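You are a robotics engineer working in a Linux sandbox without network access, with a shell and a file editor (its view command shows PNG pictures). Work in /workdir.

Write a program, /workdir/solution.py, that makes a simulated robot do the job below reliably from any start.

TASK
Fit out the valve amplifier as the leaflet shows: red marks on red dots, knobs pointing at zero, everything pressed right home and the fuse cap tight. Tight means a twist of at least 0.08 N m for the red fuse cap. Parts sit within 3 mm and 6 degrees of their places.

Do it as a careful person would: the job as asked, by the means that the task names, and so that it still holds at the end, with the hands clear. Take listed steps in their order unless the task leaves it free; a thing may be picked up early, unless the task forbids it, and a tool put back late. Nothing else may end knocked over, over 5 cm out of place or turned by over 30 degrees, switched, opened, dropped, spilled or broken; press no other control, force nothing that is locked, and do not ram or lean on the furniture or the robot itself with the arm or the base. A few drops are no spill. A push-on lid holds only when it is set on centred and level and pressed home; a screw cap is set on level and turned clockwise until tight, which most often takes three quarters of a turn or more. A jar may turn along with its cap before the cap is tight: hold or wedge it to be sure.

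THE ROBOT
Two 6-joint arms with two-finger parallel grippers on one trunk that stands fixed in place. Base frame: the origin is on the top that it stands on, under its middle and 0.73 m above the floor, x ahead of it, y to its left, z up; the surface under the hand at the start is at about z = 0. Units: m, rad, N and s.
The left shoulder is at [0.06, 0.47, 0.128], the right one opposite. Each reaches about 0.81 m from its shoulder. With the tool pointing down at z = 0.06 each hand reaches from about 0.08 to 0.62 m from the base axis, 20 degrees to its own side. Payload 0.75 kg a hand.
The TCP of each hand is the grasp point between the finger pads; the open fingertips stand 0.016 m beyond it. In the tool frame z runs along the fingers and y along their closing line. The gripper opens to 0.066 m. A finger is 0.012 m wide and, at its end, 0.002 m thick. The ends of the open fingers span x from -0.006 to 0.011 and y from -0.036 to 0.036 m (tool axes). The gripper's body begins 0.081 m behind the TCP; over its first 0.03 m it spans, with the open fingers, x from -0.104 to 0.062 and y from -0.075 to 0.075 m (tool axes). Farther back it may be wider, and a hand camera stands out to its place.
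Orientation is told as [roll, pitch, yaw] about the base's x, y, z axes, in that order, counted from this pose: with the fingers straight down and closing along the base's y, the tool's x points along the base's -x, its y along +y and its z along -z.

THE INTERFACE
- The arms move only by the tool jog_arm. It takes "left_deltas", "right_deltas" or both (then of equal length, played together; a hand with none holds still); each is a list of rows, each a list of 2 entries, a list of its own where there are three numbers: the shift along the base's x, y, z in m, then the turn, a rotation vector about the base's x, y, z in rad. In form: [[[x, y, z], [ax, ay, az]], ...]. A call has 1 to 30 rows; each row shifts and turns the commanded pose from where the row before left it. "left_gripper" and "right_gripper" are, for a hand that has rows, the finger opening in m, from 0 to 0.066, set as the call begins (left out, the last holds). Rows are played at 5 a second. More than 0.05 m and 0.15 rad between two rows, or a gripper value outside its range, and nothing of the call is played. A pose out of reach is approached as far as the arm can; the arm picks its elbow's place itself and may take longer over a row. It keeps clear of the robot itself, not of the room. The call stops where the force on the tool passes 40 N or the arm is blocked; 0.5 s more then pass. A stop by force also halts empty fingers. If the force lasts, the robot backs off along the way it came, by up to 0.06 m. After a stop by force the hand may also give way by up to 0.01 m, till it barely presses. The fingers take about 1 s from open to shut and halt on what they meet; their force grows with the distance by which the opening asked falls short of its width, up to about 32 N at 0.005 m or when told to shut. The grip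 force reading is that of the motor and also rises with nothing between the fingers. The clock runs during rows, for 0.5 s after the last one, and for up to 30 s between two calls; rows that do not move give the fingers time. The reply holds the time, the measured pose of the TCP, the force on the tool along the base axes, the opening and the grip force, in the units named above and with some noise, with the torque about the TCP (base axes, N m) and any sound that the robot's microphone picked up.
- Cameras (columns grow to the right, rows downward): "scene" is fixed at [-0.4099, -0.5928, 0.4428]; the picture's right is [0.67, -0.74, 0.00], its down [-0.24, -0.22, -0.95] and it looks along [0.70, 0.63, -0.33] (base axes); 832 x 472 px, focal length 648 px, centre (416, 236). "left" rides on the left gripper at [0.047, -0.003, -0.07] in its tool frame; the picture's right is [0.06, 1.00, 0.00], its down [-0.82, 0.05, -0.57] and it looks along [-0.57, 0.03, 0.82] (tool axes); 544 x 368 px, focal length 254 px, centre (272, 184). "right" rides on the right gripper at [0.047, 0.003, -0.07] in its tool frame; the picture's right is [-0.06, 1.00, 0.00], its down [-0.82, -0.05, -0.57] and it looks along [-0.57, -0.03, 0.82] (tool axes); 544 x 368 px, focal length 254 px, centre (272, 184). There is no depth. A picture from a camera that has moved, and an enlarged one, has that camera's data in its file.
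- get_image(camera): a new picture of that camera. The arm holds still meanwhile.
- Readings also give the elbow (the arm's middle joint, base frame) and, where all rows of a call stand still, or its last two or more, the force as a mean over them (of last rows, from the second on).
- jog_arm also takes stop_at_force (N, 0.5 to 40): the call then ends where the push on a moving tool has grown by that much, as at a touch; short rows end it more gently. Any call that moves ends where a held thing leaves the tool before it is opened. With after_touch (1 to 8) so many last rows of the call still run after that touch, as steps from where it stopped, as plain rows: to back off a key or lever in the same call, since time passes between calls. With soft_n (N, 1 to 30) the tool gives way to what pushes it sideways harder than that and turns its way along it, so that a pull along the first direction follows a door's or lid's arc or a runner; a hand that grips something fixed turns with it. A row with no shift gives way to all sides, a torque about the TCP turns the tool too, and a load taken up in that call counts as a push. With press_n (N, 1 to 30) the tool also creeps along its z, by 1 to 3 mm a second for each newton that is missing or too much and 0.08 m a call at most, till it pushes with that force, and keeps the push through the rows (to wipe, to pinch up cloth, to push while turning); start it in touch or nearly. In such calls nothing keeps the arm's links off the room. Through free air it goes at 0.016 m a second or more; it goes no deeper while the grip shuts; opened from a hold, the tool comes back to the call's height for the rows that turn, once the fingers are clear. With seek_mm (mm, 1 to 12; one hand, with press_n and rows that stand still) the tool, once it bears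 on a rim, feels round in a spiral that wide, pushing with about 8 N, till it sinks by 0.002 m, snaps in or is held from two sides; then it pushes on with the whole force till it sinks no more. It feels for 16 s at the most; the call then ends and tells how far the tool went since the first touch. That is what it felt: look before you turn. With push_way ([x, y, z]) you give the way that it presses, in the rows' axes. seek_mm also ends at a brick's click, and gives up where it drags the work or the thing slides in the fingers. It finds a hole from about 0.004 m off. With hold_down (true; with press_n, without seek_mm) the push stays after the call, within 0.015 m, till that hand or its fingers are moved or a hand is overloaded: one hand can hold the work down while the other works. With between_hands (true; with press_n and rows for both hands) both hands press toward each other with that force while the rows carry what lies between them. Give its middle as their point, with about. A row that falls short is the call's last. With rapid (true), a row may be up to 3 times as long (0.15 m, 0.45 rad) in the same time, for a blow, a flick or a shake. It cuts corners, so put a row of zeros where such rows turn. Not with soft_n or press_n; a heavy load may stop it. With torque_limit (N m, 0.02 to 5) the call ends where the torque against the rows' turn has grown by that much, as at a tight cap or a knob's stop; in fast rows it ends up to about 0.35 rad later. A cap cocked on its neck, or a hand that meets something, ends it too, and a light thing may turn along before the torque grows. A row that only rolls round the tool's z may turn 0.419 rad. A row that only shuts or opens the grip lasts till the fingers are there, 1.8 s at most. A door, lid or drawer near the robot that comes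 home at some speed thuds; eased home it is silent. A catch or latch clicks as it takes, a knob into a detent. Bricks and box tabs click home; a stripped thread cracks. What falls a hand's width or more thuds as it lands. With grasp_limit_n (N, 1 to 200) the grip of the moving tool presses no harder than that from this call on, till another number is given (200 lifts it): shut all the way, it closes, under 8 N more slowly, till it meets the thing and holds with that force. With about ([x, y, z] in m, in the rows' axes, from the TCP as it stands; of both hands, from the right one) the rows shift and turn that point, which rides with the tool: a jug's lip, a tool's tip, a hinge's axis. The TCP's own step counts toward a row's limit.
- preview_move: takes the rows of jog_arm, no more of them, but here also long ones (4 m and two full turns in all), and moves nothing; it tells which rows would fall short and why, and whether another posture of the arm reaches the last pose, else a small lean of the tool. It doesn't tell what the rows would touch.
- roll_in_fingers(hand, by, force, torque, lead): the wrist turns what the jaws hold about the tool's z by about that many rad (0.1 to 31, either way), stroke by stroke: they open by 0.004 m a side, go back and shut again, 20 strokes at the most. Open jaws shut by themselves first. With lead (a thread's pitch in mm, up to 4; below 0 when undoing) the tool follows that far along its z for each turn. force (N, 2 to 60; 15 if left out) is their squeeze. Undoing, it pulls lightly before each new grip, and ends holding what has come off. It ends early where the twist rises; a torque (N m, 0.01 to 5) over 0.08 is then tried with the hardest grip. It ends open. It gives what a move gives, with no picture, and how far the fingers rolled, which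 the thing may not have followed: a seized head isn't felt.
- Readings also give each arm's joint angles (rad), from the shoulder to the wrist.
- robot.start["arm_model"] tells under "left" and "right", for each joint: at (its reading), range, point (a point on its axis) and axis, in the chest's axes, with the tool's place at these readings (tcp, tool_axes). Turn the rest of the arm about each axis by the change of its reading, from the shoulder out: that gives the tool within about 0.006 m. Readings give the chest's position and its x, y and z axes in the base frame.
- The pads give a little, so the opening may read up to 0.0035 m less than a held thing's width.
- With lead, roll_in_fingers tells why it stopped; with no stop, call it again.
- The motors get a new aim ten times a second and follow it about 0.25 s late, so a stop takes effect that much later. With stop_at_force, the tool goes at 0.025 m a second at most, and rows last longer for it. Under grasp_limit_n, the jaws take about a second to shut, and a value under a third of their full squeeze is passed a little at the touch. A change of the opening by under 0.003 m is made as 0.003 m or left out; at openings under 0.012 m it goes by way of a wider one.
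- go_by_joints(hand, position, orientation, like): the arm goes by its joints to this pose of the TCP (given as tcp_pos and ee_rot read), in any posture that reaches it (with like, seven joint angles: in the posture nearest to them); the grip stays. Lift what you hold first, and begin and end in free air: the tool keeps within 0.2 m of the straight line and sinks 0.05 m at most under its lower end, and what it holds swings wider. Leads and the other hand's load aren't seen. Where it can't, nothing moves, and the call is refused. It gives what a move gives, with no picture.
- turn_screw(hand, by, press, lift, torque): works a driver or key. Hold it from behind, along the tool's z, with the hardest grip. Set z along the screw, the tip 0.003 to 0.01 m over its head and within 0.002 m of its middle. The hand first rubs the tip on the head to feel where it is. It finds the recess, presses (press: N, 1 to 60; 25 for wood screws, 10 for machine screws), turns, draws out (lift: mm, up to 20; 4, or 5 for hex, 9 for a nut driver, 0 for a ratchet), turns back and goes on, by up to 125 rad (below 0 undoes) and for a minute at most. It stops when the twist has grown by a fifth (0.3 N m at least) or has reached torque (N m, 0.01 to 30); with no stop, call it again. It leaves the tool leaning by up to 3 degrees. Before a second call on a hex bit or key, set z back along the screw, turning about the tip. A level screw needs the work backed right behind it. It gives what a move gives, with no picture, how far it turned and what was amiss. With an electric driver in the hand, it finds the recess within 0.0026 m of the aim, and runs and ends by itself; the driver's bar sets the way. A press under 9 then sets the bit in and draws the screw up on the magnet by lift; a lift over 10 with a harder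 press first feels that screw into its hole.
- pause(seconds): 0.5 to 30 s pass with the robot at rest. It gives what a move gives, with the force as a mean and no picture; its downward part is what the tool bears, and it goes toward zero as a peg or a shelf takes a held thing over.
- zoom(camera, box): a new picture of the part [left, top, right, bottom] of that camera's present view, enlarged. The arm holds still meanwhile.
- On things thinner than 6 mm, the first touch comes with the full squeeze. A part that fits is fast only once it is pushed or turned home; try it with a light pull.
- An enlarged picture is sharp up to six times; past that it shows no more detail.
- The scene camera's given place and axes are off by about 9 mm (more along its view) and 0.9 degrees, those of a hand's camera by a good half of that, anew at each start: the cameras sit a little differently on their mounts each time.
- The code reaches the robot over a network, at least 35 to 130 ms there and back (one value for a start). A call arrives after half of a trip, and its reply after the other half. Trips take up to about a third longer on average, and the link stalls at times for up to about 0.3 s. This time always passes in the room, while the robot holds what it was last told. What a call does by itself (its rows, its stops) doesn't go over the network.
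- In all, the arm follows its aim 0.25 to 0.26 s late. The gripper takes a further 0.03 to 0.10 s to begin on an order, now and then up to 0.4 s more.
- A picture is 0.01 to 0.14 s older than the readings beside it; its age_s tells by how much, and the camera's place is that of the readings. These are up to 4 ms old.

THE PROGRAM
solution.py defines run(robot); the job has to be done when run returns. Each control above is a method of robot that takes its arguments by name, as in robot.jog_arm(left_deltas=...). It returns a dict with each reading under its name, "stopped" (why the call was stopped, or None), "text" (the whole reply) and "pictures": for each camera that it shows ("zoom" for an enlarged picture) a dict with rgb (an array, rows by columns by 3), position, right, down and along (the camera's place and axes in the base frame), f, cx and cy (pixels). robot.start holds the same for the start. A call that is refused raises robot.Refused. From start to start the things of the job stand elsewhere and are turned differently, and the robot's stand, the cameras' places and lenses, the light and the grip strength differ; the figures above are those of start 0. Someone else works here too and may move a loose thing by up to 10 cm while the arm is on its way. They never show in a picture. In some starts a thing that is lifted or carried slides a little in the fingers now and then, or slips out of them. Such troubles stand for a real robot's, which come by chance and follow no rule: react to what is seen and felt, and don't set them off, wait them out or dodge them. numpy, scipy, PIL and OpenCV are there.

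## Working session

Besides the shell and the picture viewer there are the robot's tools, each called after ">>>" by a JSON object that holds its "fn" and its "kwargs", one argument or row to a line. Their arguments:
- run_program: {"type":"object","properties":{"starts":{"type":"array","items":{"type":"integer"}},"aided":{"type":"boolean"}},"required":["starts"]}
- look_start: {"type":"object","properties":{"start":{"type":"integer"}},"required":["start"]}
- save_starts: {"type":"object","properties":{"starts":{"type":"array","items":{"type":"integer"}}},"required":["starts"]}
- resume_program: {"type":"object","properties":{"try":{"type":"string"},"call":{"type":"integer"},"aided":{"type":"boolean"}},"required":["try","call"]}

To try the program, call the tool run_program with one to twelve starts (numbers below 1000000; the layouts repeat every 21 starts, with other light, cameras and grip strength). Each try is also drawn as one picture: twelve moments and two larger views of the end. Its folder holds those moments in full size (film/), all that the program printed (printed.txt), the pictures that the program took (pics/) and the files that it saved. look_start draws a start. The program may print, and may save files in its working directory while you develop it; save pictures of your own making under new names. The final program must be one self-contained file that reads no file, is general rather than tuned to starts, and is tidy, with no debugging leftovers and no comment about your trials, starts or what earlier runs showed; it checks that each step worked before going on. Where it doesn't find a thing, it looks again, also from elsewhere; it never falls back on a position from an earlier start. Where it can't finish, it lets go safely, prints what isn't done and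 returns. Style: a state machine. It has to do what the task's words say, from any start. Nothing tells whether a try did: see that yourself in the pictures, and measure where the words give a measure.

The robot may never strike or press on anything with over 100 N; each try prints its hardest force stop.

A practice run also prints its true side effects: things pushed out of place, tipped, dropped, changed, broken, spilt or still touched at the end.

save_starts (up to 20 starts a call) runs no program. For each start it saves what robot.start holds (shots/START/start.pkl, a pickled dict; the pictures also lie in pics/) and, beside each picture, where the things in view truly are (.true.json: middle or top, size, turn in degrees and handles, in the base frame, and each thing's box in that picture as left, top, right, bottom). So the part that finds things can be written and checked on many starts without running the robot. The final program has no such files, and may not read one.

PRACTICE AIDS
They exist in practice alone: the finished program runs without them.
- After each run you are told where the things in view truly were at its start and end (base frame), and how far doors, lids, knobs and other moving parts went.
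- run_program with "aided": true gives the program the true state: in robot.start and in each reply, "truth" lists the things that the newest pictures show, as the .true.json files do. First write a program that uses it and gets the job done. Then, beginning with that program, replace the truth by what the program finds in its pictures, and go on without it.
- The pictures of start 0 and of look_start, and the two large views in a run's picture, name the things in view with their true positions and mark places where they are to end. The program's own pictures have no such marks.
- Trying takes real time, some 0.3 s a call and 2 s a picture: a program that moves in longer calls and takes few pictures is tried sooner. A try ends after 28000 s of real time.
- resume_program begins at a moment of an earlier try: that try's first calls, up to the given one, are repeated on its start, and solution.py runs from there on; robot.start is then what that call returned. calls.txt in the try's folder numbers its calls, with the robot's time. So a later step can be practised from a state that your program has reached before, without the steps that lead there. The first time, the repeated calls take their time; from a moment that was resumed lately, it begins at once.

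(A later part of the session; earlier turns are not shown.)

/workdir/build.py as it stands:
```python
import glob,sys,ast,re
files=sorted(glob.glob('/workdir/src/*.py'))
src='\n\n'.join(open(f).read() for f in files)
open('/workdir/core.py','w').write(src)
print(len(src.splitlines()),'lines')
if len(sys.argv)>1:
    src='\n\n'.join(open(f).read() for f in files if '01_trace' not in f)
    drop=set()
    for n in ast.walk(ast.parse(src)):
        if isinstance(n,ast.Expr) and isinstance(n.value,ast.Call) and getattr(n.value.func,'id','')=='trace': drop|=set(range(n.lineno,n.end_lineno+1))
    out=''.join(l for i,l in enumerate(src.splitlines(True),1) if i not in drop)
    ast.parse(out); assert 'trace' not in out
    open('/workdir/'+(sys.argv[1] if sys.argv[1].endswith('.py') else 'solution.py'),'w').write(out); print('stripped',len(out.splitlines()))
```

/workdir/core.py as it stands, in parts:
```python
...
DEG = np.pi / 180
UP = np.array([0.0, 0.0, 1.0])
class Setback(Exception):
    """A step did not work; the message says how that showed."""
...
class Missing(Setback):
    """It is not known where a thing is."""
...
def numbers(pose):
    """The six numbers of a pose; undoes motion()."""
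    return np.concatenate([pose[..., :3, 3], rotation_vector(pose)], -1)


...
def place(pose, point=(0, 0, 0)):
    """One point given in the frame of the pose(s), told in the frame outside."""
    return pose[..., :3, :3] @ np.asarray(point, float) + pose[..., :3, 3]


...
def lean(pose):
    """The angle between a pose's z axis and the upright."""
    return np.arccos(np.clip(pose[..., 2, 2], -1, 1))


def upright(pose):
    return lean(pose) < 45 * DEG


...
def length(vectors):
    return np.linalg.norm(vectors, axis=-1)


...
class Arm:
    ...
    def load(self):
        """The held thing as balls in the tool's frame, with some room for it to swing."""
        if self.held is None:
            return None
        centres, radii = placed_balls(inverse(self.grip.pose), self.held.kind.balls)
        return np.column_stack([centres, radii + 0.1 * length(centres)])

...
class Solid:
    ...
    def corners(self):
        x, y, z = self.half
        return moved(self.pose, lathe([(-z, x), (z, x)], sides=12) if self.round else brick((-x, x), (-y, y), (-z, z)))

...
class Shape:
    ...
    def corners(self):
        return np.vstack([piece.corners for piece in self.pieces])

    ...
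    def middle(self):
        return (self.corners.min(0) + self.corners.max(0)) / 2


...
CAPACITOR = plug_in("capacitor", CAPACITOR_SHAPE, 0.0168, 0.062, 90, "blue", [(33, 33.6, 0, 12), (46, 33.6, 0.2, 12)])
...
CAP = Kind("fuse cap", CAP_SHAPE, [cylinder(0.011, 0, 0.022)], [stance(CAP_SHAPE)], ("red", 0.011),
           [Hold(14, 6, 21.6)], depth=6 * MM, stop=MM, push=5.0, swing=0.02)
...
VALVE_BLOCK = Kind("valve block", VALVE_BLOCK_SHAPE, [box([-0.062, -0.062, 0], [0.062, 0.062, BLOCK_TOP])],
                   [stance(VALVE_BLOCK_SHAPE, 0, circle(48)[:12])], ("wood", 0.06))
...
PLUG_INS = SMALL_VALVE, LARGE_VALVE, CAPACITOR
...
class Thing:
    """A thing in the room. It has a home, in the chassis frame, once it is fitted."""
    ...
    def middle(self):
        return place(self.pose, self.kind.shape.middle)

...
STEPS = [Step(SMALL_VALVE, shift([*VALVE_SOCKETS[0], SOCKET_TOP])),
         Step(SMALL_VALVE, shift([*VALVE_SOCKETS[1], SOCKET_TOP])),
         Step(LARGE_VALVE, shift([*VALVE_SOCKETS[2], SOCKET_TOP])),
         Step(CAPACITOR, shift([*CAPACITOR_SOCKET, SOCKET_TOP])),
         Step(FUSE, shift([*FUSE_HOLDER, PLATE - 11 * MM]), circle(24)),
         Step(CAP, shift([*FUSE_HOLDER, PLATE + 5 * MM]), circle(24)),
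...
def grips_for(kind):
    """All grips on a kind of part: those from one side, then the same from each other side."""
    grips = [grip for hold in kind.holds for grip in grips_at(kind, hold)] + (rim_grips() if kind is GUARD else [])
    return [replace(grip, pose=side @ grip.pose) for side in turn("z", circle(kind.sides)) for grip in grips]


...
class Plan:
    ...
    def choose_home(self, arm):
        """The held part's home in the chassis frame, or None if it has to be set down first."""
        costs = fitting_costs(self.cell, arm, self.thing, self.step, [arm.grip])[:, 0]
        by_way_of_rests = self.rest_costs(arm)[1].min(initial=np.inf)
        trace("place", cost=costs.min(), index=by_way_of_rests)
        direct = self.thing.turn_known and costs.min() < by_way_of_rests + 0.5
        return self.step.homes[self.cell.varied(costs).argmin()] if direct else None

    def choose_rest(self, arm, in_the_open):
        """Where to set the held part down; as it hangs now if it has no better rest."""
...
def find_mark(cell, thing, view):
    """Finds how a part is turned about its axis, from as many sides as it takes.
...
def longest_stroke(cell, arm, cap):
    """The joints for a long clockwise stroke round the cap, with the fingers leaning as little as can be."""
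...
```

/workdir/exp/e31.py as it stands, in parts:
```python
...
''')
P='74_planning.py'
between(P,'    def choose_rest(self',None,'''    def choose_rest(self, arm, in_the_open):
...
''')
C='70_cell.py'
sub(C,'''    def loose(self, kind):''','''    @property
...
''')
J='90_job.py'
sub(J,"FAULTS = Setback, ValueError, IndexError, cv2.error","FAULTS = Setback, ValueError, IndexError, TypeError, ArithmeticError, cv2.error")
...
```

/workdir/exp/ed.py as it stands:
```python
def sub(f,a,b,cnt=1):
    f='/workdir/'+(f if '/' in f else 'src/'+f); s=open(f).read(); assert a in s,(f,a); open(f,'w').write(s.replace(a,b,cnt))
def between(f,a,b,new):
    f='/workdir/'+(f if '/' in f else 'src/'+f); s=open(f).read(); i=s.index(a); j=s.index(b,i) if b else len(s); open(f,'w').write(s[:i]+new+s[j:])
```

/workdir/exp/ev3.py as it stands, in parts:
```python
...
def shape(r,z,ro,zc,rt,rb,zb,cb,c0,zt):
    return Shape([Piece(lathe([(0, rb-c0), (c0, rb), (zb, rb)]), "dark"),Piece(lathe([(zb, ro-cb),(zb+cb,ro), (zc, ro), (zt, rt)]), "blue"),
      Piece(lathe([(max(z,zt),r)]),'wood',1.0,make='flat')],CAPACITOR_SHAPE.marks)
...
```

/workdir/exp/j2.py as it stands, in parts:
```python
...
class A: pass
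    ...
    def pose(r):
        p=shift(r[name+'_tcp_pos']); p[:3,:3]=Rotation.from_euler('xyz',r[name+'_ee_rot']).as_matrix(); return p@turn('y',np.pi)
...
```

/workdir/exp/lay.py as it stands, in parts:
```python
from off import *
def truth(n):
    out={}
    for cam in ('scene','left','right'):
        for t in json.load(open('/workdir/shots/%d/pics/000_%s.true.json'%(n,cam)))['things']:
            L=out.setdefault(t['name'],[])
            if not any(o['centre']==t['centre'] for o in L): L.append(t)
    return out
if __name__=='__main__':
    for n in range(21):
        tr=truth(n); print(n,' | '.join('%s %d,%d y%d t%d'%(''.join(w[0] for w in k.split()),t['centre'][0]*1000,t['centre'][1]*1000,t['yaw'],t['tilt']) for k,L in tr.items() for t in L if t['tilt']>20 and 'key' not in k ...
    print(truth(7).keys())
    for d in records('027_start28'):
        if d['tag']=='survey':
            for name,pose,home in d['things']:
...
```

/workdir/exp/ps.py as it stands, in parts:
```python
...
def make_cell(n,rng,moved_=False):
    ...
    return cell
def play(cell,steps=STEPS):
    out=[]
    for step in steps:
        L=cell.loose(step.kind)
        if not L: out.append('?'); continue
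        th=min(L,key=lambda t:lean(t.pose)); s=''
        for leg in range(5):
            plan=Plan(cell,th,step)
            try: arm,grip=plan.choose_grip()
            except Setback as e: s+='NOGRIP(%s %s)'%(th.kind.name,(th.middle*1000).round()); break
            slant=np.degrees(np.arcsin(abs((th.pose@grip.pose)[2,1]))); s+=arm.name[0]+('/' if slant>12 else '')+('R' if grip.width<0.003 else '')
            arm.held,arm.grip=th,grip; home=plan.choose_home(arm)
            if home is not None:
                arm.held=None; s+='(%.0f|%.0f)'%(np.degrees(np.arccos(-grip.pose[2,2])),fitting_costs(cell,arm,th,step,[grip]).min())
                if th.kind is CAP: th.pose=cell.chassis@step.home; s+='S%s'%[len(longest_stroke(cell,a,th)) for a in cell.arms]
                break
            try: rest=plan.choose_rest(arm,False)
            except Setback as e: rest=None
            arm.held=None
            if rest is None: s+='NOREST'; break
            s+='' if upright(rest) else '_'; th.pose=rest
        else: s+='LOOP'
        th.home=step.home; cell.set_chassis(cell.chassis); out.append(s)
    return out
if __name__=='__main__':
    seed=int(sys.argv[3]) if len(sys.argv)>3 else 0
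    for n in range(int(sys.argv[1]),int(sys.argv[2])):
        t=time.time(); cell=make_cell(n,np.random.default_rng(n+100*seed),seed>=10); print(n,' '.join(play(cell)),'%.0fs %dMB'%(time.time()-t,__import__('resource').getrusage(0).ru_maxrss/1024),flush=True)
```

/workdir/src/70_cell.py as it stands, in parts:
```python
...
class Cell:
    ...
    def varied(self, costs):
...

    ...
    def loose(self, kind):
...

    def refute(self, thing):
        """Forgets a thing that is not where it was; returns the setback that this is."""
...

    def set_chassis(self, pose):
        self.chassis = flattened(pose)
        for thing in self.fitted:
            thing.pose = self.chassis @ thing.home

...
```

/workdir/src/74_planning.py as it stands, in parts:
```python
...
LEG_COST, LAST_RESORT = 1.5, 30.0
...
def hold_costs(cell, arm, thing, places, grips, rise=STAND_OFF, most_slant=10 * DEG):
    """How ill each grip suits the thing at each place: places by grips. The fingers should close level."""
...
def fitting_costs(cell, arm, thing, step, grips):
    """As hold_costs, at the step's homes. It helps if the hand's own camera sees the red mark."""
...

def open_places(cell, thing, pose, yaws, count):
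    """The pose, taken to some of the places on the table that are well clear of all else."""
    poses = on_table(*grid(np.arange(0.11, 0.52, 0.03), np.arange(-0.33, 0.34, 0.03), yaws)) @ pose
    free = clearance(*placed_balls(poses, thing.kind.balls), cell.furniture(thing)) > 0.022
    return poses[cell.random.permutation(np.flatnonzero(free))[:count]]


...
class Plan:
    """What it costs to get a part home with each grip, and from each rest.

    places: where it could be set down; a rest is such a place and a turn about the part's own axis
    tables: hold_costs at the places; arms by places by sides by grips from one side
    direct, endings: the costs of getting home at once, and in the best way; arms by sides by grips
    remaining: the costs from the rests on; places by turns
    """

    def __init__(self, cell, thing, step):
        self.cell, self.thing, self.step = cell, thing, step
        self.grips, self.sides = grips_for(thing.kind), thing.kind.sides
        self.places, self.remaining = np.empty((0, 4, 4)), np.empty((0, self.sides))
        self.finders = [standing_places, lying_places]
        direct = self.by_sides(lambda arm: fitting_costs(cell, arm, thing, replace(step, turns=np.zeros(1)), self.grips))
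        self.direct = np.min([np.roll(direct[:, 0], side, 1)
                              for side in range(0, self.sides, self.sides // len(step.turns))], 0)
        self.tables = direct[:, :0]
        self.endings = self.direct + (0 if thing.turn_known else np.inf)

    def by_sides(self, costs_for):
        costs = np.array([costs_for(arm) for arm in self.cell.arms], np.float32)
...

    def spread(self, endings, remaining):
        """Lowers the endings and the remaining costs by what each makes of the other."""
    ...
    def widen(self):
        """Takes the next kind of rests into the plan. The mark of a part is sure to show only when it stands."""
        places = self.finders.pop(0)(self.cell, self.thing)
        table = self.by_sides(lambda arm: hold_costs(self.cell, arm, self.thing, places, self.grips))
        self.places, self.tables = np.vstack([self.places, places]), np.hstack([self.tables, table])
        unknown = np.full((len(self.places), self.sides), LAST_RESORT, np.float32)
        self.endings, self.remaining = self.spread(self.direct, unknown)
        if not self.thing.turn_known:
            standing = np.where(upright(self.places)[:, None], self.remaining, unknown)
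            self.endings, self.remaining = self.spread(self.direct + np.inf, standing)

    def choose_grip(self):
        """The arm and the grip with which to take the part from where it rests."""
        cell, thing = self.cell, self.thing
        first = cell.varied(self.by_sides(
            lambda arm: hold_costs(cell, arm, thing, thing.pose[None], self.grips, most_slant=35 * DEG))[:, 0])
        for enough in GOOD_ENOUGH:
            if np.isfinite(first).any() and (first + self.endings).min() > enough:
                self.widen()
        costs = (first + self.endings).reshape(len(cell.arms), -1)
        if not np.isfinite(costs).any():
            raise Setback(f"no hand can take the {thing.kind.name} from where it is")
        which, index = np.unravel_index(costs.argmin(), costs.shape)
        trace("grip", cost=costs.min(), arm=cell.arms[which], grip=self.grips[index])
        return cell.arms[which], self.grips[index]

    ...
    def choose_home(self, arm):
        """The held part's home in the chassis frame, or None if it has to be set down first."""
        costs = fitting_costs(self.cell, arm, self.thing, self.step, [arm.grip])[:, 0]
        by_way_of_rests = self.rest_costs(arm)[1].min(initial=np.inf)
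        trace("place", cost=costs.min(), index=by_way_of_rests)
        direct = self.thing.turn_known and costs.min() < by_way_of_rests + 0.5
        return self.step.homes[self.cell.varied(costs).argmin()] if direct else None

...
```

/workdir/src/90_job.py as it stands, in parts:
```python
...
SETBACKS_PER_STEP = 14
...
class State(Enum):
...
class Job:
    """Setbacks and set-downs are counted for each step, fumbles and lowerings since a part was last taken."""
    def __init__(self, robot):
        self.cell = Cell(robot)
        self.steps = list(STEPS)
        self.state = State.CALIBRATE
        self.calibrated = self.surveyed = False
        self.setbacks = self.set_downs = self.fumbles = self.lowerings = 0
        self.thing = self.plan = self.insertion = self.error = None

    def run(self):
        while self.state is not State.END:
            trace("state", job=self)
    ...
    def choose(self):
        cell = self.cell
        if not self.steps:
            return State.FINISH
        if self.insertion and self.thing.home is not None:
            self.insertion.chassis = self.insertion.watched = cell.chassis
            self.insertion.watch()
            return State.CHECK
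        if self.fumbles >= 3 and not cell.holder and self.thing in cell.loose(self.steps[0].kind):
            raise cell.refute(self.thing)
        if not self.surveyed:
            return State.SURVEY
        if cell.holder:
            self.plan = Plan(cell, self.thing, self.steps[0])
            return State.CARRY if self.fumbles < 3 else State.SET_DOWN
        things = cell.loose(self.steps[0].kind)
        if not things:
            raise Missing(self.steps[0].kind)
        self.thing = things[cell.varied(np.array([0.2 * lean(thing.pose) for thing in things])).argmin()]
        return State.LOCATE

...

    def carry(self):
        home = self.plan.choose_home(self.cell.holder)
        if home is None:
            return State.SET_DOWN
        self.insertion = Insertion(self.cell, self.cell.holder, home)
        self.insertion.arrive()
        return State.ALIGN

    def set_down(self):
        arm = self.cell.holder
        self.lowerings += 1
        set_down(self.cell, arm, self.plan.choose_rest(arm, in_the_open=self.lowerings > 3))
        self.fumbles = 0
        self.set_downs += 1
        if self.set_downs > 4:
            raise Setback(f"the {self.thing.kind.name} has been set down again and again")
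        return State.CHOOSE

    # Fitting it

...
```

```bash
cd /workdir && cat exp/h2.py && cat st.py && grep -l layouts.pkl exp/*.py && ls cp | head -30 && ls cp | wc -l
```

```text
import sys,os; sys.path[:0]=['/workdir','/workdir/exp']
os.environ.setdefault('OMP_NUM_THREADS','1'); os.environ.setdefault('OPENBLAS_NUM_THREADS','1')
import core
from core import *
from dev import *
import copyreg, traceback, resource, builtins
cv2.setNumThreads(1)
NAMES={'small valve':SMALL_VALVE,'large valve':LARGE_VALVE,'blue can capacitor':CAPACITOR,'red fuse cap':CAP,'large cream knob':LARGE_KNOB,'small cream knob':SMALL_KNOB,'valve guard':GUARD,'beech valve block':VALVE_BLOCK,'beech fuse block':FUSE_BLOCK,'ceramic fuse':FUSE,'leaflet':LEAFLET}
TRUE={k.name:n for n,k in NAMES.items()}
COL={'dark':(0,255,0),'bright':(0,200,255),'red':(255,255,0),'blue':(255,255,0),'wood':(0,80,255),'cream':(255,0,255),'any':(255,0,255)}
class T: n=0; robot=None; f=None; base=0; job=None; seen={}; marks=[]; handled=None
KINDS={k.name:k for k in NAMES.values()}
def kind_named(n): return KINDS[n]
copyreg.pickle(Kind,lambda k:(kind_named,(k.name,)))
def link_from(r,snaps): l=Link.__new__(Link); l.snaps=snaps; l.readings=r; return l
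copyreg.pickle(Link,lambda l:(link_from,(slim(l.readings),l.snaps)))
def ncall(): return len(T.robot.calls)+T.base
def now(): return '[%d|%.0f]'%(ncall(),T.robot.t)
def n6(pose): x=numbers(pose); return np.r_[x[:3]*1000,np.degrees(x[3:])].round(1)
def shot(v,tag,things=(),label='',chassis=None,floor=-1):
    im=np.ascontiguousarray((255*(v.rgb/255)**0.75*(0.75+0.25*v.free[...,None])).astype(np.uint8))
    def dot(p,c,r=0.7): cv2.circle(im,(int(p[0]*16),int(p[1]*16)),int(r*16),c,-1,cv2.LINE_AA,4)
    for pieces,pose in things:
        L=outline(v,pieces,pose,2*MM if len(things)==1 else 5*MM,floor=floor)
        for p,o in zip(L.pixels,L.owners): dot(p,COL[pieces[o].look])
    if chassis is not None:
        for p in v.project(moved(chassis,SPOT_PLACES)):
            if abs(p).max()<2000: dot(p,(255,128,0))
    T.n+=1; cv2.putText(im,'%d %s %s'%(T.n,tag,label),(3,14),0,0.5,(255,255,0),1,cv2.LINE_AA)
    os.makedirs('t',exist_ok=True); cv2.imwrite('t/%03d.jpg'%T.n,im[...,::-1],[1,88]); return T.n
def keep(**k):
    if T.f is None: T.f=open('records.pkl','wb')
    pickle.dump(dict(k,call=ncall(),truth=dict(T.robot.truth)),T.f); T.f.flush()
def true_rel(kind,home):
    """true pose of the part against its home: mm x y z, yaw, tilt"""
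    tr=T.robot.truth
    if TRUE[kind.name] not in tr or 'amplifier chassis' not in tr: return ''
    c=tr['amplifier chassis'][0]; C=on_table(*c['centre'][:2],np.radians(c['yaw'])); want=place(home,kind.shape.middle)
    t=min(tr[TRUE[kind.name]],key=lambda t:length(place(inverse(C),t['centre'])-want))
    return 'TRUE %s yaw %.0f tilt %.0f'%(((place(inverse(C),t['centre'])-want)*1000).round(0),np.degrees(wrapped(np.radians(t['yaw']-c['yaw']))),t['tilt'])
def hook(name,k,r):
    if name in('jog_arm',) and (r.get('stopped') or r.get('heard')): P(now(),'!!',r.get('stopped') or '',r.get('heard') or '')
    j=T.job; busy=TRUE[j.thing.kind.name] if j and j.thing else None
    if j and j.cell.holder: T.handled=busy
    if name not in('start','get_image','zoom'): return
    for n,ts in T.robot.fresh.items():
        if 'key' in n: continue
        old=T.seen.setdefault(n,[]); used=set()
        dist=lambda t,o: length(np.subtract(t['centre'],o['centre']))+0.0008*abs(np.degrees(wrapped(np.radians(t['yaw']-o['yaw']))))
        for t in sorted(ts,key=lambda t:min([dist(t,o) for o in old]+[9])):
            d=[dist(t,o)+9*(i in used) for i,o in enumerate(old)]
            if len(old)<(2 if n=='small valve' else 1) and (not d or min(d)>0.02): used.add(len(old)); old.append(t); continue
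            i=int(np.argmin(d)); used.add(i); mine=n==T.handled
            if d[i]>0.0035 and not mine: P(now(),'MOVED',n,old[i]['centre'],old[i]['yaw'],old[i]['tilt'],'->',t['centre'],t['yaw'],t['tilt'])
            if d[i]>0.0035 or mine: old[i]=t
        if n==T.handled and not j.cell.holder and not j.insertion and j.state is State.LOCATE: T.handled=None
def trace(tag,**k):
    if 'fit' in k:
        f,th=k['fit'],k['thing']; views=k.get('views') or [k['view']]
        pieces=th.kind.shape.pieces if len(f.support)==len(th.kind.shape.pieces) else th.kind.shape.body
        ns=[shot(v,tag,[(pieces,f.pose)],'%s %.2f'%(th.kind.name,f.score),chassis=k.get('chassis')) for v in views]
        arm=k.get('arm')
        keep(tag=tag,n=ns,views=[pack(v) for v in views],kind=th.kind.name,prior=th.pose,pose=f.pose,score=f.score,grip=arm and arm.grip and vars(arm.grip).copy(),chassis=k.get('chassis'))
        extra=''
        if 'error' in k:
            extra=' marks %s ERR %s %s'%(T.marks[-2:],n6(k['error']@shift(UP*th.kind.shape.corners[:,2].min()*(tag=='measure'))),true_rel(th.kind,T.job.insertion.home))
        if tag=='mark': i=len(th.kind.shape.body); extra=' mark %.2f %.0f'%(f.support[i],f.amount[i]*1000)
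        if tag=='swung': extra=' (stayed %.2f)'%k['stayed']
        if tag=='held': extra=' (slid %.2f kept %.2f)'%T.slid
        P(now(),tag,ns,th.kind.name,'%.2f'%f.score,'d',n6(inverse(th.pose)@f.pose),extra)
    elif tag=='seek':
        a=k['arm']
        if k['before']: T.tool=a.tool
        else: P(now(),'SEEK moved',((place(a.tool)-place(T.tool))*1000).round(1),np.degrees(rotation_vector(a.tool@inverse(T.tool))).round(1))
    elif tag=='slid': T.slid=(k['score'],k['kept'])
    elif tag=='marks': T.marks=T.marks[-1:]+[k['count']]
    elif tag=='push':
        a=k['arm']; P('   push F%.0f left %.1f'%(k['force'],k['left']*1000),(k['miss']*1000).round(1),a.reading('wrist_force'),k['reply']['stopped'] or '',k['reply'].get('heard') or '')
    elif tag=='grip':
        g=k['grip']; z=g.pose[:3,2]; P(now(),'grip',k['arm'].name,'cost %.2f h%.0f w%.0f tilt %.0f eye'%(k['cost'],place(g.pose,UP*g.back)[2]*1000,g.width*1000,np.degrees(np.arccos(-z[2]))),(place(g.pose@k['arm'].mount)*1000).round())
    elif tag=='closed':
        a=k['arm']; P(now(),'closed %.1f gap %.0f F %.1f miss'%(a.opening*1000,k['gap']*1000,a.reading('finger_force')),n6(inverse(k['target'])@a.tool))
    elif tag=='above rest':
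        a=k['arm']; P(now(),tag,n6(inverse(k['rest'])@a.carried().pose))
    elif tag=='state':
        j=k['job']; os.makedirs('cp',exist_ok=True); pickle.dump(j,open('cp/%d.pkl'%ncall(),'wb')); P(now(),'==',j.state.name,j.steps[0].kind.name if j.steps else '','cpu %.0f'%time.process_time())
    elif tag=='setback':
        e=k['setback']; tb=traceback.extract_tb(e.__traceback__)
        P(now(),'SETBACK',k['job'].state.name,type(e).__name__,e,'|',' '.join('%s:%d'%(f.name,f.lineno) for f in tb[1:]))
    elif tag=='done':
        j=k['job']; P(now(),'DONE',j.thing.kind.name,'legs',j.set_downs+1,'snapped',j.insertion.snapped,'presses',j.insertion.presses,'tries',j.insertion.tries,true_rel(j.thing.kind,j.thing.home))
    elif tag=='chassis':
        c=T.robot.truth.get('amplifier chassis'); P(now(),tag,k['arm'].name,k['count'],None if k['chassis'] is None else n6(k['chassis']),c and (c[0]['centre'],c[0]['yaw']))
    elif tag=='identify': P('   identify',[q.name for q in k['kinds']],np.sort(k['scores'],1)[:,::-1][:,:4].round(2).tolist())
    elif tag=='survey':
        c=k['cell']; ns=[shot(v,tag,[(t.kind.shape.body,t.pose) for t in c.things]) for v in k['views']]
        keep(tag=tag,n=ns,views=[pack(v) for v in k['views']],chassis=c.chassis,things=[(t.kind.name,t.pose,t.home) for t in c.things]); o=[]
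        for th in c.things:
            tr=[np.array(t['centre']) for t in T.seen.get(TRUE[th.kind.name],[])]
            if th.home is None: o.append('%s %s'%(th.kind.name,'%.0f'%(min(length(th.middle-x) for x in tr)*1000) if tr else (th.middle*1000).round()))
        P(now(),tag,ns[0],ns[-1],'; '.join(o),'clutter',len(c.clutter))
    else: P(now(),tag,' '.join('%s=%s'%(a,round(float(b),3) if isinstance(b,(float,np.floating)) else b) for a,b in k.items()))
core.trace=trace
core.print=lambda *a: P(now(),'PRINT',*a) if a[0].startswith(('Not','All')) else None
def finish(robot):
    robot.get_image(camera='scene')
    a=T.job.cell.arms
    for arm in a: arm.look()
    P(now(),'END cpu %.0f rss %.0f'%(time.process_time(),resource.getrusage(0).ru_maxrss/1024))
    for s in STEPS: P('   FINAL',s.kind.name,true_rel(s.kind,s.home))
@guarded
def full(robot):
    T.robot=robot; robot.hook=hook; hook('start',{},robot.start); T.job=Job(robot); T.job.run(); finish(robot)
def resumed(run,call,prepare=None):
    @guarded
    def go(robot):
        T.robot=robot; T.base=call; robot.hook=hook
        T.job=j=pickle.load(open('/workdir/runs/%s/cp/%d.pkl'%(run,call),'rb')); j.cell.link.robot=robot
        if prepare: prepare(j)
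        j.run(); finish(robot)
    return go
def custom(run,call,f):
    @guarded
    def go(robot):
        T.robot=robot; T.base=call; robot.hook=hook
        T.job=j=pickle.load(open('/workdir/runs/%s/cp/%d.pkl'%(run,call),'rb')); j.cell.link.robot=robot
        f(j)
    return go
def start_number(): return int(os.getcwd().split('start')[-1].split('_')[0])
def part(steps_for):
    @guarded
    def go(robot):
        T.robot=robot; robot.hook=hook; hook('start',{},robot.start); T.job=Job(robot); T.job.steps=steps_for(start_number()); T.job.run(); finish(robot)
    return go
"""short summary of runs: st.py prefix"""
import sys,glob,re
for d in sorted(sum([glob.glob('/workdir/runs/%s*'%p) for p in sys.argv[1:]],[])):
    try: L=open(d+'/log.txt').read().splitlines()
    except OSError: print(d,'no log'); continue
    print('#',d.split('/')[-1]); done=[]; seen={}; n=0
    for l in L:
        l=re.sub(r'\s+',' ',l).replace('[ ','[').replace(' ]',']').replace('. ',' ').replace('.]',']')
        m=re.search(r'DONE (.*) legs (\d+) snapped (\w+) presses (\d+) tries (\d+)',l)
        if m: done.append(m[1].replace('small ','s').replace('large ','l').replace('fuse cap','cap')[:5]+('/L'+m[2] if m[2]!='1' else '')+('/nosnap' if m[3]=='False' and 'fuse' not in m[1] else '')+('/P'+m[4] if int(m[4])>('cap' in m[1].split()) else '')+('/T'+m[5] if m[5]!='0' else ''))
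        elif re.search('SETBACK|MOVED|PRINT|END|Error|stopped|thud|crack|pop',l) and 'push F' not in l: 
            key=re.sub(r'[-\d.]+','',l); seen[key]=seen.get(key,0)+1; n+=seen[key]<=1
            if seen[key]<=1 and (n<=12 or 'END' in l): print('  ',l[:150])
        elif 'FINAL' in l and len(done)==9:
            m=re.search(r'FINAL (.*) TRUE \[(.*)\] yaw (\S+) tilt (\S+)',l)
            if m:
                v=[abs(float(x)) for x in m[2].split()]; y=abs(float(m[3])); y=0 if 'fuse' in m[1] else min(y,abs(180-y)) if 'guard' in m[1] else y
                if max(v)>1.5 or y>3 or float(m[4])>2: print('  ',l)
    print('   done:',' '.join(done))
exp/lay2.py
exp/ps.py
0ls: cannot access 'cp': No such file or directory
ls: cannot access 'cp': No such file or directory
```

```bash
cd /workdir && cat exp/lay2.py; ls runs | tr '\n' ' '; python3 - <<'E'
import pickle
d=pickle.load(open('/workdir/exp/layouts.pkl','rb')); print(sorted(d))
E
df -h /workdir | tail -1
```

```text
"""collects the first survey of each run into layouts.pkl"""
from off import *
import os
out=pickle.load(open('layouts.pkl','rb')) if os.path.exists('layouts.pkl') else {}
for r in sorted(os.listdir('/workdir/runs')):
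    n=int(r.split('start')[1].split('_')[0])%21
    if int(r[:3])<27 or n in out or not os.path.exists('/workdir/runs/%s/records.pkl'%r): continue
    for d in records(r):
        if d['tag']=='survey':
            out[n]=dict(chassis=d['chassis'],things=d['things'],truth=d['truth']); break
pickle.dump(out,open('layouts.pkl','wb')); print(sorted(out))
for n,d in sorted(out.items()):
    g=[p for k,p,h in d['things'] if k=='guard'][0]; t=d['truth']['valve guard'][0]
    print(n,'guard',t['centre'],t['yaw'],t['tilt'],'z heading',np.degrees(np.arctan2(g[1,2],g[0,2])).round(),'| n',len(d['things']))
003_start2 004_start5 005_start5 006_start14 006_start5 006_start6 007_start5 007_start9 008_start3 008_start8 009_start3 010_start3 011_start3 012_start2 012_start3 013_start2 014_start2 014_start3 015_start3 016_start21 016_start24 017_start24 018_start24 019_start24 020_start24 021_start24 022_start24 023_start24 024_start24 025_start22 025_start23 025_start25 025_start26 026_start25 027_start27 027_start28 027_start29 027_start30 027_start31 027_start32 027_start33 027_start34 027_start35 027_start36 028_start37 028_start38 028_start39 028_start40 028_start41 028_start42 028_start43 028_start44 029_start45 029_start46 029_start47 029_start48 029_start49 029_start50 029_start51 029_start52 029_start53 029_start54 030_start55 030_start56 030_start57 030_start58 030_start59 030_start60 030_start61 030_start62 030_start63 030_start64 031_start58 [6, 7, 8, 9, 10, 11, 12, 13, 14, 15]
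/dev/vda        252G   16G   66G  19% /
```

```bash
cd /workdir/exp && python3 lay2.py 2>&1 | cut -c1-150 | tail -23
cat > /tmp/e.py <<'E'
from ed import *
sub('70_cell.py','''    def set_chassis(self, pose):''','''    def after(self, steps):
        """The cell with the parts of these steps in their places, too."""
        future = copy.copy(self)
        future.things = self.things + [Thing(step.kind, self.chassis @ step.home, step.home) for step in steps]
        return future

    def set_chassis(self, pose):''')
sub('74_planning.py','''def open_places(''','''def taking_costs(cell, thing):
    """As hold_costs, for a part where it rests: arms by grips."""
    return np.array([hold_costs(cell, arm, thing, thing.pose[None], grips_for(thing.kind), most_slant=35 * DEG)[0]
                     for arm in cell.arms])


def gets_shut_in(cell, thing, steps):
    """Whether a loose part will be much harder to take once the steps are done."""
    return (any(length(thing.middle - place(cell.chassis @ step.home)) < 0.25 for step in steps)
            and taking_costs(cell.after(steps), thing).min() > taking_costs(cell, thing).min() + 2 * LEG_COST)


def open_places(''')
sub('74_planning.py','''    remaining: the costs from the rests on; places by turns
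    """

    def __init__(self, cell, thing, step):
        self.cell, self.thing, self.step = cell, thing, step
''','''    remaining: the costs from the rests on; places by turns
    If other steps come before the part's own, it can only be taken to a rest to wait there.
    """

    def __init__(self, cell, thing, step, before):
        self.present, self.cell, self.thing, self.step = cell, cell.after(before), thing, step
        self.waits = bool(before)
''')
sub('74_planning.py','''lambda arm: fitting_costs(cell, arm, thing, replace(step, turns=np.zeros(1)), self.grips))''','''lambda arm: fitting_costs(self.cell, arm, thing, replace(step, turns=np.zeros(1)), self.grips))''')
sub('74_planning.py','''(0 if thing.turn_known else np.inf)''','''(0 if thing.turn_known and not self.waits else np.inf)''')
sub('74_planning.py','''            self.endings, self.remaining = self.spread(self.direct + np.inf, standing)
''','''            self.endings, self.remaining = self.spread(self.direct + np.inf, standing)
        elif self.waits:
            self.endings, _ = self.spread(self.direct + np.inf, self.remaining)
''')
sub('74_planning.py','''        first = cell.varied(self.by_sides(
            lambda arm: hold_costs(cell, arm, thing, thing.pose[None], self.grips, most_slant=35 * DEG))[:, 0])
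''','''        first = cell.varied(taking_costs(self.present, thing).reshape(self.direct.shape))
''')
sub('74_planning.py','''direct = self.thing.turn_known and costs.min()''','''direct = self.thing.turn_known and not self.waits and costs.min()''')
sub('90_job.py','''        self.thing = self.plan = self.insertion = self.error = None

    def run(self):''','''        self.thing = self.plan = self.insertion = self.error = None
        self.moved_early = set()

    def run(self):''')
between('90_job.py','''        if self.fumbles >= 3 and not cell.holder''','''    def carry(self):''','''        if self.fumbles >= 3 and not cell.holder and self.thing in cell.things:
            raise cell.refute(self.thing)
        if not self.surveyed:
            return State.SURVEY
        if cell.holder:
            self.make_plan()
            return State.CARRY if self.fumbles < 3 else State.SET_DOWN
        things = cell.loose(self.steps[0].kind)
        if not things:
            raise Missing(self.steps[0].kind)
        self.thing = self.part_at_risk() or things[cell.varied(np.array([0.2 * lean(thing.pose) for thing in things])).argmin()]
        return State.LOCATE

    def steps_before(self, thing):
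        return list(itertools.takewhile(lambda step: step.kind is not thing.kind, self.steps))

    def part_at_risk(self):
        """A part that has to be moved before its turn, since those fitted before it would shut it in."""
        kinds = {step.kind for step in self.steps} - self.moved_early
        return next((thing for thing in self.cell.things if thing.kind in kinds and thing.home is None and not self.setbacks
                     and gets_shut_in(self.cell, thing, self.steps_before(thing))), None)

    def make_plan(self):
        before = self.steps_before(self.thing)
        self.plan = Plan(self.cell, self.thing, self.steps[len(before)], before)

    def locate(self):
        cell, thing, kind = self.cell, self.thing, self.thing.kind
        blocks = cell.loose(VALVE_BLOCK) if kind in PLUG_INS and not upright(thing.pose) else []
        for target in [*blocks, thing]:
            view = locate(cell, target)
        if thing.kind is not kind:
            return State.CHOOSE
        if kind.shape.marks:
            find_mark(cell, thing, view)
        if upright(thing.pose) and not thing.turn_known:
            raise Setback(f"the mark of the {kind.name} does not show")
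        return State.TAKE

    def take(self):
        self.make_plan()
        arm, grip = self.plan.choose_grip()
        take(self.cell, arm, self.thing, grip)
        self.fumbles = self.lowerings = 0
        return State.CARRY

''')
sub('90_job.py','''        self.fumbles = 0
        self.set_downs += 1
''','''        self.fumbles = 0
        if self.plan.waits:
            self.moved_early.add(self.thing.kind)
            self.setbacks = 0
            return State.CHOOSE
        self.set_downs += 1
''')
E
python3 /tmp/e.py 2>&1 || PYTHONPATH=/workdir/exp python3 /tmp/e.py; cd .. && python3 build.py
```

```text
[0, 1, 2, 3, 4, 5, 6, 7, 8, 9, 10, 11, 12, 13, 14, 15, 16, 17, 18, 19, 20]
0 guard [0.38, -0.243, 0.032] 57.0 90 z heading -33.0 | n 12
1 guard [0.47, -0.245, 0.032] 2.0 90 z heading -87.0 | n 12
2 guard [0.369, -0.283, 0.072] -92.0 0 z heading 50.0 | n 12
3 guard [0.34, -0.283, 0.032] -70.0 90 z heading -160.0 | n 12
4 guard [0.383, -0.273, 0.032] -135.0 90 z heading 135.0 | n 12
5 guard [0.498, -0.187, 0.032] -179.0 90 z heading 91.0 | n 12
6 guard [0.455, -0.263, 0.032] 112.0 90 z heading 23.0 | n 12
7 guard [0.368, -0.276, 0.032] -92.0 90 z heading 178.0 | n 12
8 guard [0.445, -0.304, 0.032] -7.0 90 z heading -97.0 | n 12
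9 guard [0.386, -0.279, 0.032] 91.0 90 z heading 1.0 | n 12
10 guard [0.554, -0.222, 0.032] -2.0 90 z heading -91.0 | n 12
11 guard [0.376, -0.271, 0.032] 135.0 90 z heading 44.0 | n 12
12 guard [0.497, -0.279, 0.032] 142.0 90 z heading 52.0 | n 12
13 guard [0.396, -0.254, 0.032] 115.0 90 z heading 25.0 | n 12
14 guard [0.398, -0.275, 0.032] 127.0 90 z heading 37.0 | n 12
15 guard [0.232, -0.325, 0.032] -18.0 90 z heading -107.0 | n 12
16 guard [0.459, -0.259, 0.032] 60.0 90 z heading -30.0 | n 12
17 guard [0.373, -0.283, 0.032] -85.0 90 z heading -175.0 | n 12
18 guard [0.368, -0.278, 0.032] 71.0 90 z heading -20.0 | n 12
19 guard [0.386, -0.245, 0.032] -98.0 90 z heading 172.0 | n 12
20 guard [0.324, -0.228, 0.032] -96.0 90 z heading 174.0 | n 12
Traceback (most recent call last):
  File "/tmp/e.py", line 1, in <module>
    from ed import *
ModuleNotFoundError: No module named 'ed'
2971 lines
```

```bash
cd /workdir/exp && cat > /tmp/e.py <<'E'
import sys; sys.path.insert(0,'/workdir/exp')
from ed import *
between('90_job.py','''        kinds = {step.kind for step in self.steps} - self.moved_early''','''    def make_plan(self):''','''        kinds = {step.kind for step in self.steps if self.setbacks < SETBACKS_PER_STEP / 2} - self.moved_early
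        return next((thing for thing in self.cell.things if thing.kind in kinds and thing.home is None
                     and gets_shut_in(self.cell, thing, self.steps_before(thing))), None)

''')
s=open('/workdir/exp/ps.py').read()
a=s.index('def play('); b=s.index("if __name__")
s=s[:a]+'''def play(cell,steps=STEPS):
    out=[]; job=Job.__new__(Job); job.cell=cell; job.steps=list(steps); job.moved_early=set(); job.setbacks=0
    while job.steps:
        step=job.steps[0]; L=cell.loose(step.kind)
        if not L: out.append('?'); job.steps.pop(0); continue
        early=job.part_at_risk(); th=job.thing=early or min(L,key=lambda t:lean(t.pose)); s='EARLY %s:'%th.kind.name if early else ''
        for leg in range(5):
            job.make_plan(); plan=job.plan
            try: arm,grip=plan.choose_grip()
            except Setback as e: s+='NOGRIP(%s %s)'%(th.kind.name,(th.middle*1000).round()); break
            slant=np.degrees(np.arcsin(abs((th.pose@grip.pose)[2,1]))); s+=arm.name[0]+('/' if slant>12 else '')+('R' if grip.width<0.003 else '')
            c=hold_costs(cell,arm,th,th.pose[None],[grip],most_slant=35*DEG)[0,0]; s+='%.0f'%c if c>2.5 else ''
            arm.held,arm.grip=th,grip; home=plan.choose_home(arm)
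            if home is not None:
                arm.held=None; s+='(%.0f|%.0f)'%(np.degrees(np.arccos(-grip.pose[2,2])),fitting_costs(cell,arm,th,step,[grip]).min())
                if th.kind is CAP: th.pose=cell.chassis@step.home; s+='S%s'%[len(longest_stroke(cell,a,th)) for a in cell.arms]
                break
            try: rest=plan.choose_rest(arm,False)
            except Setback as e: rest=None
            arm.held=None
            if rest is None: s+='NOREST'; break
            s+='' if upright(rest) else '_'; th.pose=rest
            if early: break
        else: s+='LOOP'
        out.append(s)
        if early: job.moved_early.add(th.kind); continue
        th.home=step.home; cell.set_chassis(cell.chassis); job.steps.pop(0)
    return out
'''+s[b:]
open('/workdir/exp/ps.py','w').write(s)
E
python3 /tmp/e.py; cd .. && python3 build.py; cd exp;  (timeout 560 python3 ps.py 0 11 > /tmp/ps_a.txt 2>&1 & timeout 560 python3 ps.py 11 21 > /tmp/ps_b.txt 2>&1; wait); cat /tmp/ps_a.txt /tmp/ps_b.txt | cut -c1-250
```

```text
2971 lines
0 ll(15|1) ll(15|0) l(15|0) ll(15|1) r(30|1) r(0|1)S[4, 50] lr(23|1) ll(7|1) r(38|1) 23s 221MB
1 l/3l(15|0) ll(15|0) l(15|0) ll(15|2) l(30|1) r(0|1)S[15, 50] l(30|1) l(15|1) rl(15|0) 25s 221MB
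2 ll(15|0) ll(15|0) NOGRIP(large valve [-62. 419.  18.]) l/3l(22|5) r(30|1) r(0|1)S[11, 50] l(30|2) l(7|1) r(45|1) 29s 281MB
3 ll(15|0) ll(15|0) l(15|0) ll(22|5) r(30|1) r(0|1)S[8, 50] ll(0|1) r(15|1) rl(23|0) 35s 289MB
4 l(15|0) ll(15|0) l3l(15|0) ll(22|5) r(30|1) r(0|1)S[11, 50] r(30|2) l(0|1) rl(23|0) 33s 289MB
5 l(15|0) l(15|0) l(15|0) ll(15|1) r(30|1) r(0|1)S[16, 50] l(30|1) l(7|1) rR_l(22|1) 24s 289MB
6 l(15|0) ll(15|0) l(15|0) l3l_r(45|3) l(30|1) r(0|1)S[9, 50] l(0|1) r(15|1) rR_l(38|1) 41s 289MB
7 l(15|0) ll(15|0) ll(15|0) l4_ll(15|2) r(30|1) r(15|1)S[10, 50] l(7|1) r(22|1) rl(23|0) 26s 289MB
8 ll(15|0) ll(15|0) l/5l(15|0) l/3l(22|5) r(30|1) r(0|1)S[10, 50] l(0|1) r(22|1) rl(23|0) 38s 289MB
9 l(15|0) l/5l(15|0) l(15|0) ll(15|2) r(30|1) r(0|1)S[12, 50] l(7|1) r(7|1) rl(15|0) 28s 362MB
10 l(15|0) l(15|0) l(15|0) l/4_ll(15|1) l(30|1) r(0|1)S[14, 50] l(30|1) l(7|1) rl(15|0) 24s 362MB
11 l(30|1) l3_ll(23|1) l/l(15|1) lr_r3(30|5) r(30|1) r(15|1)S[15, 19] l(23|1) l(7|1) r(68|3) 53s 370MB
12 l(15|0) l(15|0) ll(15|0) ll(22|5) r(30|1) r(0|1)S[10, 50] l(0|1) r(15|1) rR_l(22|1) 31s 370MB
13 l3l(15|0) l/3l(15|0) l(15|0) l4_ll(15|1) r(30|1) r(0|1)S[12, 50] r(22|2) l(7|1) rR_l(38|2) 44s 370MB
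14 l(15|1) l/3(68|3) l/5(52|6) ll(15|1) r(30|1) r(0|1)S[5, 50] ll(15|2) l(15|1) r(60|2) 28s 370MB
15 l(52|2) l(60|4) l(52|3) ll_r3(30|5) r(30|1) r(7|1)S[1, 50] r(30|2) r(22|1) r4(75|3) 46s 370MB
16 ll(15|0) ll(15|0) l(15|0) ll(15|1) r(30|1) r(0|1)S[12, 50] l(30|2) l(7|1) rl(23|0) 22s 370MB
17 l(15|0) ll(15|0) ll(15|0) l/5_ll(22|5) r(30|1) r(0|1)S[10, 50] l(15|1) l(15|1) rl(23|0) 35s 370MB
18 l(15|0) l/5l(15|0) l/l(15|0) l3l(8|1) r(30|2) r(38|2)S[50, 1] ll(7|1) l(0|1) rr(7|0) 40s 370MB
19 l(15|0) ll(15|0) ll(15|0) l3_ll(8|1) r(30|1) r(7|1)S[15, 50] l(22|2) r(8|1) rl(23|0) 32s 370MB
20 l(15|0) r/(45|2) ll(15|0) l3l(8|1) l(23|1) r(7|2)S[49, 12] l(7|1) ll(0|1) r(60|2) 26s 370MB
```

```bash
cd /workdir && python3 st.py 030_start55 | cut -c1-200; grep -n "capacitor" runs/030_start55/log.txt | head -30 | cut -c1-220; cd exp; python3 - <<'E'
from ps import *
cell=make_cell(13,np.random.default_rng(13))
print(numbers(cell.chassis).round(3))
th=cell.loose(CAPACITOR)[0]; print(th.middle, th.pose[:3,2])
for k in range(4):
    c=taking_costs(cell.after(STEPS[:k]),th); print(k,c.min(1),np.isfinite(c).sum(1))
E
```

```text
# 030_start55
   [378|575] SETBACK TAKE Setback no hand can take the capacitor from where it is | take:2783 choose_grip:2050
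   [414|617] SETBACK CHOOSE Missing the capacitor has to be looked for | choose:2756
   [752|1010] PRINT Not done: capacitor, fuse, fuse cap, large knob, small knob, guard
   [755|1010] END cpu 122 rss 321
   done: svalv/L2 svalv/L2 lvalv
10:   identify ['capacitor'] [[0.64, 0.24, 0.12, 0.12]]
15:[116|196] survey 1 13 leaflet 5; guard 4; valve block 5; fuse block 3; capacitor 4; fuse cap 2; large knob 2; small knob 2; small valve 4; small valve 2; large valve 5; fuse 2 clutter 9
183:[364|553] == CHOOSE capacitor cpu 78
184:[364|553] == LOCATE capacitor cpu 78
186:[372|564] locate [71] capacitor 0.56 d [ 0.  -0.5 -0.4 -0.6  1.  -0. ] 
187:[372|564] mark [72] capacitor 0.54 d [  0.1  -0.3   0.1  -0.3  -0.4 -32.1]  mark 0.00 0
188:[375|570] mark [73] capacitor 0.56 d [-0.   1.5 -0.5  1.1 -0.6 87.4]  mark 0.00 0
189:[378|575] mark [74] capacitor 0.58 d [ 1.9  3.3 -1.1 -0.1 -1.6 88.2]  mark 0.55 26
190:[378|575] == TAKE capacitor cpu 80
191:[378|575] SETBACK TAKE Setback no hand can take the capacitor from where it is | take:2783 choose_grip:2050
192:[378|575] == RECOVER capacitor cpu 80
193:[378|575] == FIND_CHASSIS capacitor cpu 80
195:[382|578] == CHOOSE capacitor cpu 81
196:[382|578] == LOCATE capacitor cpu 81
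198:[388|583] locate [76] capacitor 0.60 d [ -3.2   1.7   1.7  -0.3   1.4 -88.2] 
199:[388|583] mark [77] capacitor 0.60 d [  0.3  -0.6   0.1  -0.5  -0.6 -30.1]  mark 0.00 0
200:[391|590] mark [78] capacitor 0.53 d [ 0.9  1.  -0.6  1.  -0.7 90.3]  mark 0.00 0
201:[394|595] mark [79] capacitor 0.59 d [ 1.8  3.3 -0.9  0.3 -1.4 88.5]  mark 0.55 26
202:[394|595] == TAKE capacitor cpu 82
203:[394|595] SETBACK TAKE Setback no hand can take the capacitor from where it is | take:2783 choose_grip:2050
204:[394|595] == RECOVER capacitor cpu 82
205:[394|595] == FIND_CHASSIS capacitor cpu 82
207:[398|598] == CHOOSE capacitor cpu 83
208:[398|598] == LOCATE capacitor cpu 83
210:[404|604] locate [81] capacitor 0.59 d [ -3.2   1.7   0.6   0.5   1.2 -88.4] 
211:[404|604] mark [82] capacitor 0.59 d [  0.3   0.1   0.    0.1  -0.4 -30. ]  mark 0.00 0
212:[407|609] mark [83] capacitor 0.53 d [-0.7  1.4 -0.8  0.8 -0.3 88.1]  mark 0.00 2
213:[410|614] mark [84] capacitor 0.58 d [ 1.8  3.1 -1.1 -0.4 -1.4 88.1]  mark 0.59 26
214:[410|614] == TAKE capacitor cpu 84
215:[410|614] SETBACK TAKE Setback no hand can take the capacitor from where it is | take:2783 choose_grip:2050
[ 0.32  0.02  0.    0.    0.   -1.56]
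[0.44 0.12 0.02] [-0.45 -0.89 -0.  ]
0 [ 4. inf] [23  0]
1 [ 4. inf] [23  0]
2 [ 4. inf] [23  0]
3 [4.18  inf] [22  0]
```

```bash
cd /workdir/exp; ls ../runs/030_start55/cp | tr '\n' ' ' | cut -c1-400; python3 - <<'E'
import h2
from h2 import *
core.trace=lambda *a,**k:None
for call in (116,378):
    j=pickle.load(open('/workdir/runs/030_start55/cp/%d.pkl'%call,'rb')); cell=j.cell
    print(numbers(cell.chassis).round(3), [a.offsets.round(3) for a in cell.arms])
    th=cell.loose(CAPACITOR)[0]; print(th.middle.round(4), th.pose[:3,2])
    for k in range(4):
        c=taking_costs(cell.after(STEPS[:k]),th); print(k,c.min(1),np.isfinite(c).sum(1))
    print([ (s.corners.mean(0).round(3),np.ptp(s.corners,axis=0).round(3)) for s in cell.clutter])
    cl=cell.clutter; cell.clutter=[]; c=taking_costs(cell,th); print('noclutter',c.min(1),np.isfinite(c).sum(1))
    cell.things=[t for t in cell.things if t.home is None];  c=taking_costs(cell,th); print('nofitted',c.min(1),np.isfinite(c).sum(1))
    G=grips_for(CAPACITOR)
    for i in np.argsort(c[0])[:6]:
        g=G[i]; t=th.pose@g.pose; print(c[0,i].round(2),g.cost.round(2),t[:3,2].round(2),t[:3,1].round(2),(place(g.pose,UP*g.back)*1000).round(),g.back)
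E
```

```text
0.pkl 116.pkl 124.pkl 133.pkl 156.pkl 162.pkl 172.pkl 185.pkl 204.pkl 219.pkl 221.pkl 223.pkl 231.pkl 240.pkl 260.pkl 263.pkl 275.pkl 288.pkl 295.pkl 310.pkl 312.pkl 314.pkl 319.pkl 329.pkl 340.pkl 343.pkl 360.pkl 362.pkl 364.pkl 378.pkl 382.pkl 394.pkl 398.pkl 410.pkl 414.pkl 418.pkl 459.pkl 476.pkl 480.pkl 495.pkl 499.pkl 514.pkl 518.pkl 522.pkl 563.pkl 577.pkl 581.pkl 593.pkl 597.pkl 612.pkl 61
[ 0.32  0.02  0.    0.    0.   -1.55] [array([ 0.02, -0.  ,  0.  , -0.02,  0.03,  0.  ]), array([ 0.01, -0.  ,  0.01,  0.  , -0.02, -0.03])]
[0.44 0.12 0.02] [-0.45 -0.89  0.  ]
0 [inf inf] [0 0]
1 [inf inf] [0 0]
2 [inf inf] [0 0]
3 [inf inf] [0 0]
[(array([0.41, 0.12, 0.  ]), array([0.02, 0.05, 0.07])), (array([0.41, 0.07, 0.  ]), array([0.02, 0.02, 0.07])), (array([ 0.47, -0.28,  0.  ]), array([0.01, 0.01, 0.07])), (array([ 0.34, -0.4 ,  0.  ]), array([0.03, 0.02, 0.07])), (array([ 0.34, -0.45,  0.  ]), array([0.03, 0.02, 0.07])), (array([ 0.22, -0.45,  0.  ]), array([0.1 , 0.02, 0.07])), (array([ 0.37, -0.51,  0.  ]), array([0.14, 0.02, 0.07])), (array([ 0.22, -0.5 ,  0.  ]), array([0.1 , 0.03, 0.07])), (array([ 0.5 , -0.53,  0.  ]), array([0.04, 0.04, 0.07]))]
noclutter [4.19  inf] [19  0]
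nofitted [4.19  inf] [19  0]
4.19 3.11 [-0.06 -0.12 -0.99] [ 0.89 -0.45 -0.  ] [ 0.  0. 33.] 0.01
4.33 3.11 [-0.06 -0.12 -0.99] [-0.89  0.45  0.  ] [ 0.  0. 33.] 0.01
4.38 3.56 [-0.12 -0.23 -0.97] [ 0.89 -0.45 -0.  ] [ 0.  0. 33.] 0.01
4.55 3.56 [-0.12 -0.23 -0.97] [-0.89  0.45  0.  ] [ 0.  0. 33.] 0.01
4.57 3.37 [-0.12 -0.23 -0.97] [ 0.89 -0.45 -0.  ] [ 0.  0. 33.] 0.006
4.61 3.37 [-0.12 -0.23 -0.97] [-0.89  0.45  0.  ] [ 0.  0. 33.] 0.006
[ 0.32  0.02  0.    0.    0.   -1.55] [array([ 0.02, -0.  ,  0.  , -0.02,  0.03,  0.  ]), array([ 0.01, -0.  ,  0.01,  0.  , -0.02, -0.03])]
[0.44 0.12 0.02] [-0.46 -0.89 -0.  ]
0 [inf inf] [0 0]
1 [inf inf] [0 0]
2 [inf inf] [0 0]
3 [inf inf] [0 0]
[(array([0.41, 0.12, 0.  ]), array([0.02, 0.05, 0.07])), (array([0.41, 0.07, 0.  ]), array([0.02, 0.02, 0.07])), (array([ 0.47, -0.28,  0.  ]), array([0.01, 0.01, 0.07])), (array([ 0.34, -0.4 ,  0.  ]), array([0.03, 0.02, 0.07])), (array([ 0.34, -0.45,  0.  ]), array([0.03, 0.02, 0.07])), (array([ 0.22, -0.45,  0.  ]), array([0.1 , 0.02, 0.07])), (array([ 0.37, -0.51,  0.  ]), array([0.14, 0.02, 0.07])), (array([ 0.22, -0.5 ,  0.  ]), array([0.1 , 0.03, 0.07])), (array([ 0.5 , -0.53,  0.  ]), array([0.04, 0.04, 0.07]))]
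noclutter [3.71  inf] [36  0]
nofitted [3.59  inf] [37  0]
3.59 2.31 [ 0.03  0.13 -0.99] [ 0.89 -0.46 -0.03] [ 0.  0. 33.] 0.01
3.65 2.7 [-0.03  0.02 -1.  ] [ 0.89 -0.46 -0.03] [ 0.  0. 33.] 0.01
3.67 2.31 [ 0.03  0.13 -0.99] [-0.89  0.46  0.03] [ 0.  0. 33.] 0.01
3.8 2.51 [-0.03  0.02 -1.  ] [ 0.89 -0.46 -0.03] [ 0.  0. 33.] 0.006
3.82 2.7 [-0.03  0.02 -1.  ] [-0.89  0.46  0.03] [ 0.  0. 33.] 0.01
3.84 3.11 [-0.09 -0.1  -0.99] [ 0.89 -0.46 -0.03] [ 0.  0. 33.] 0.01
```

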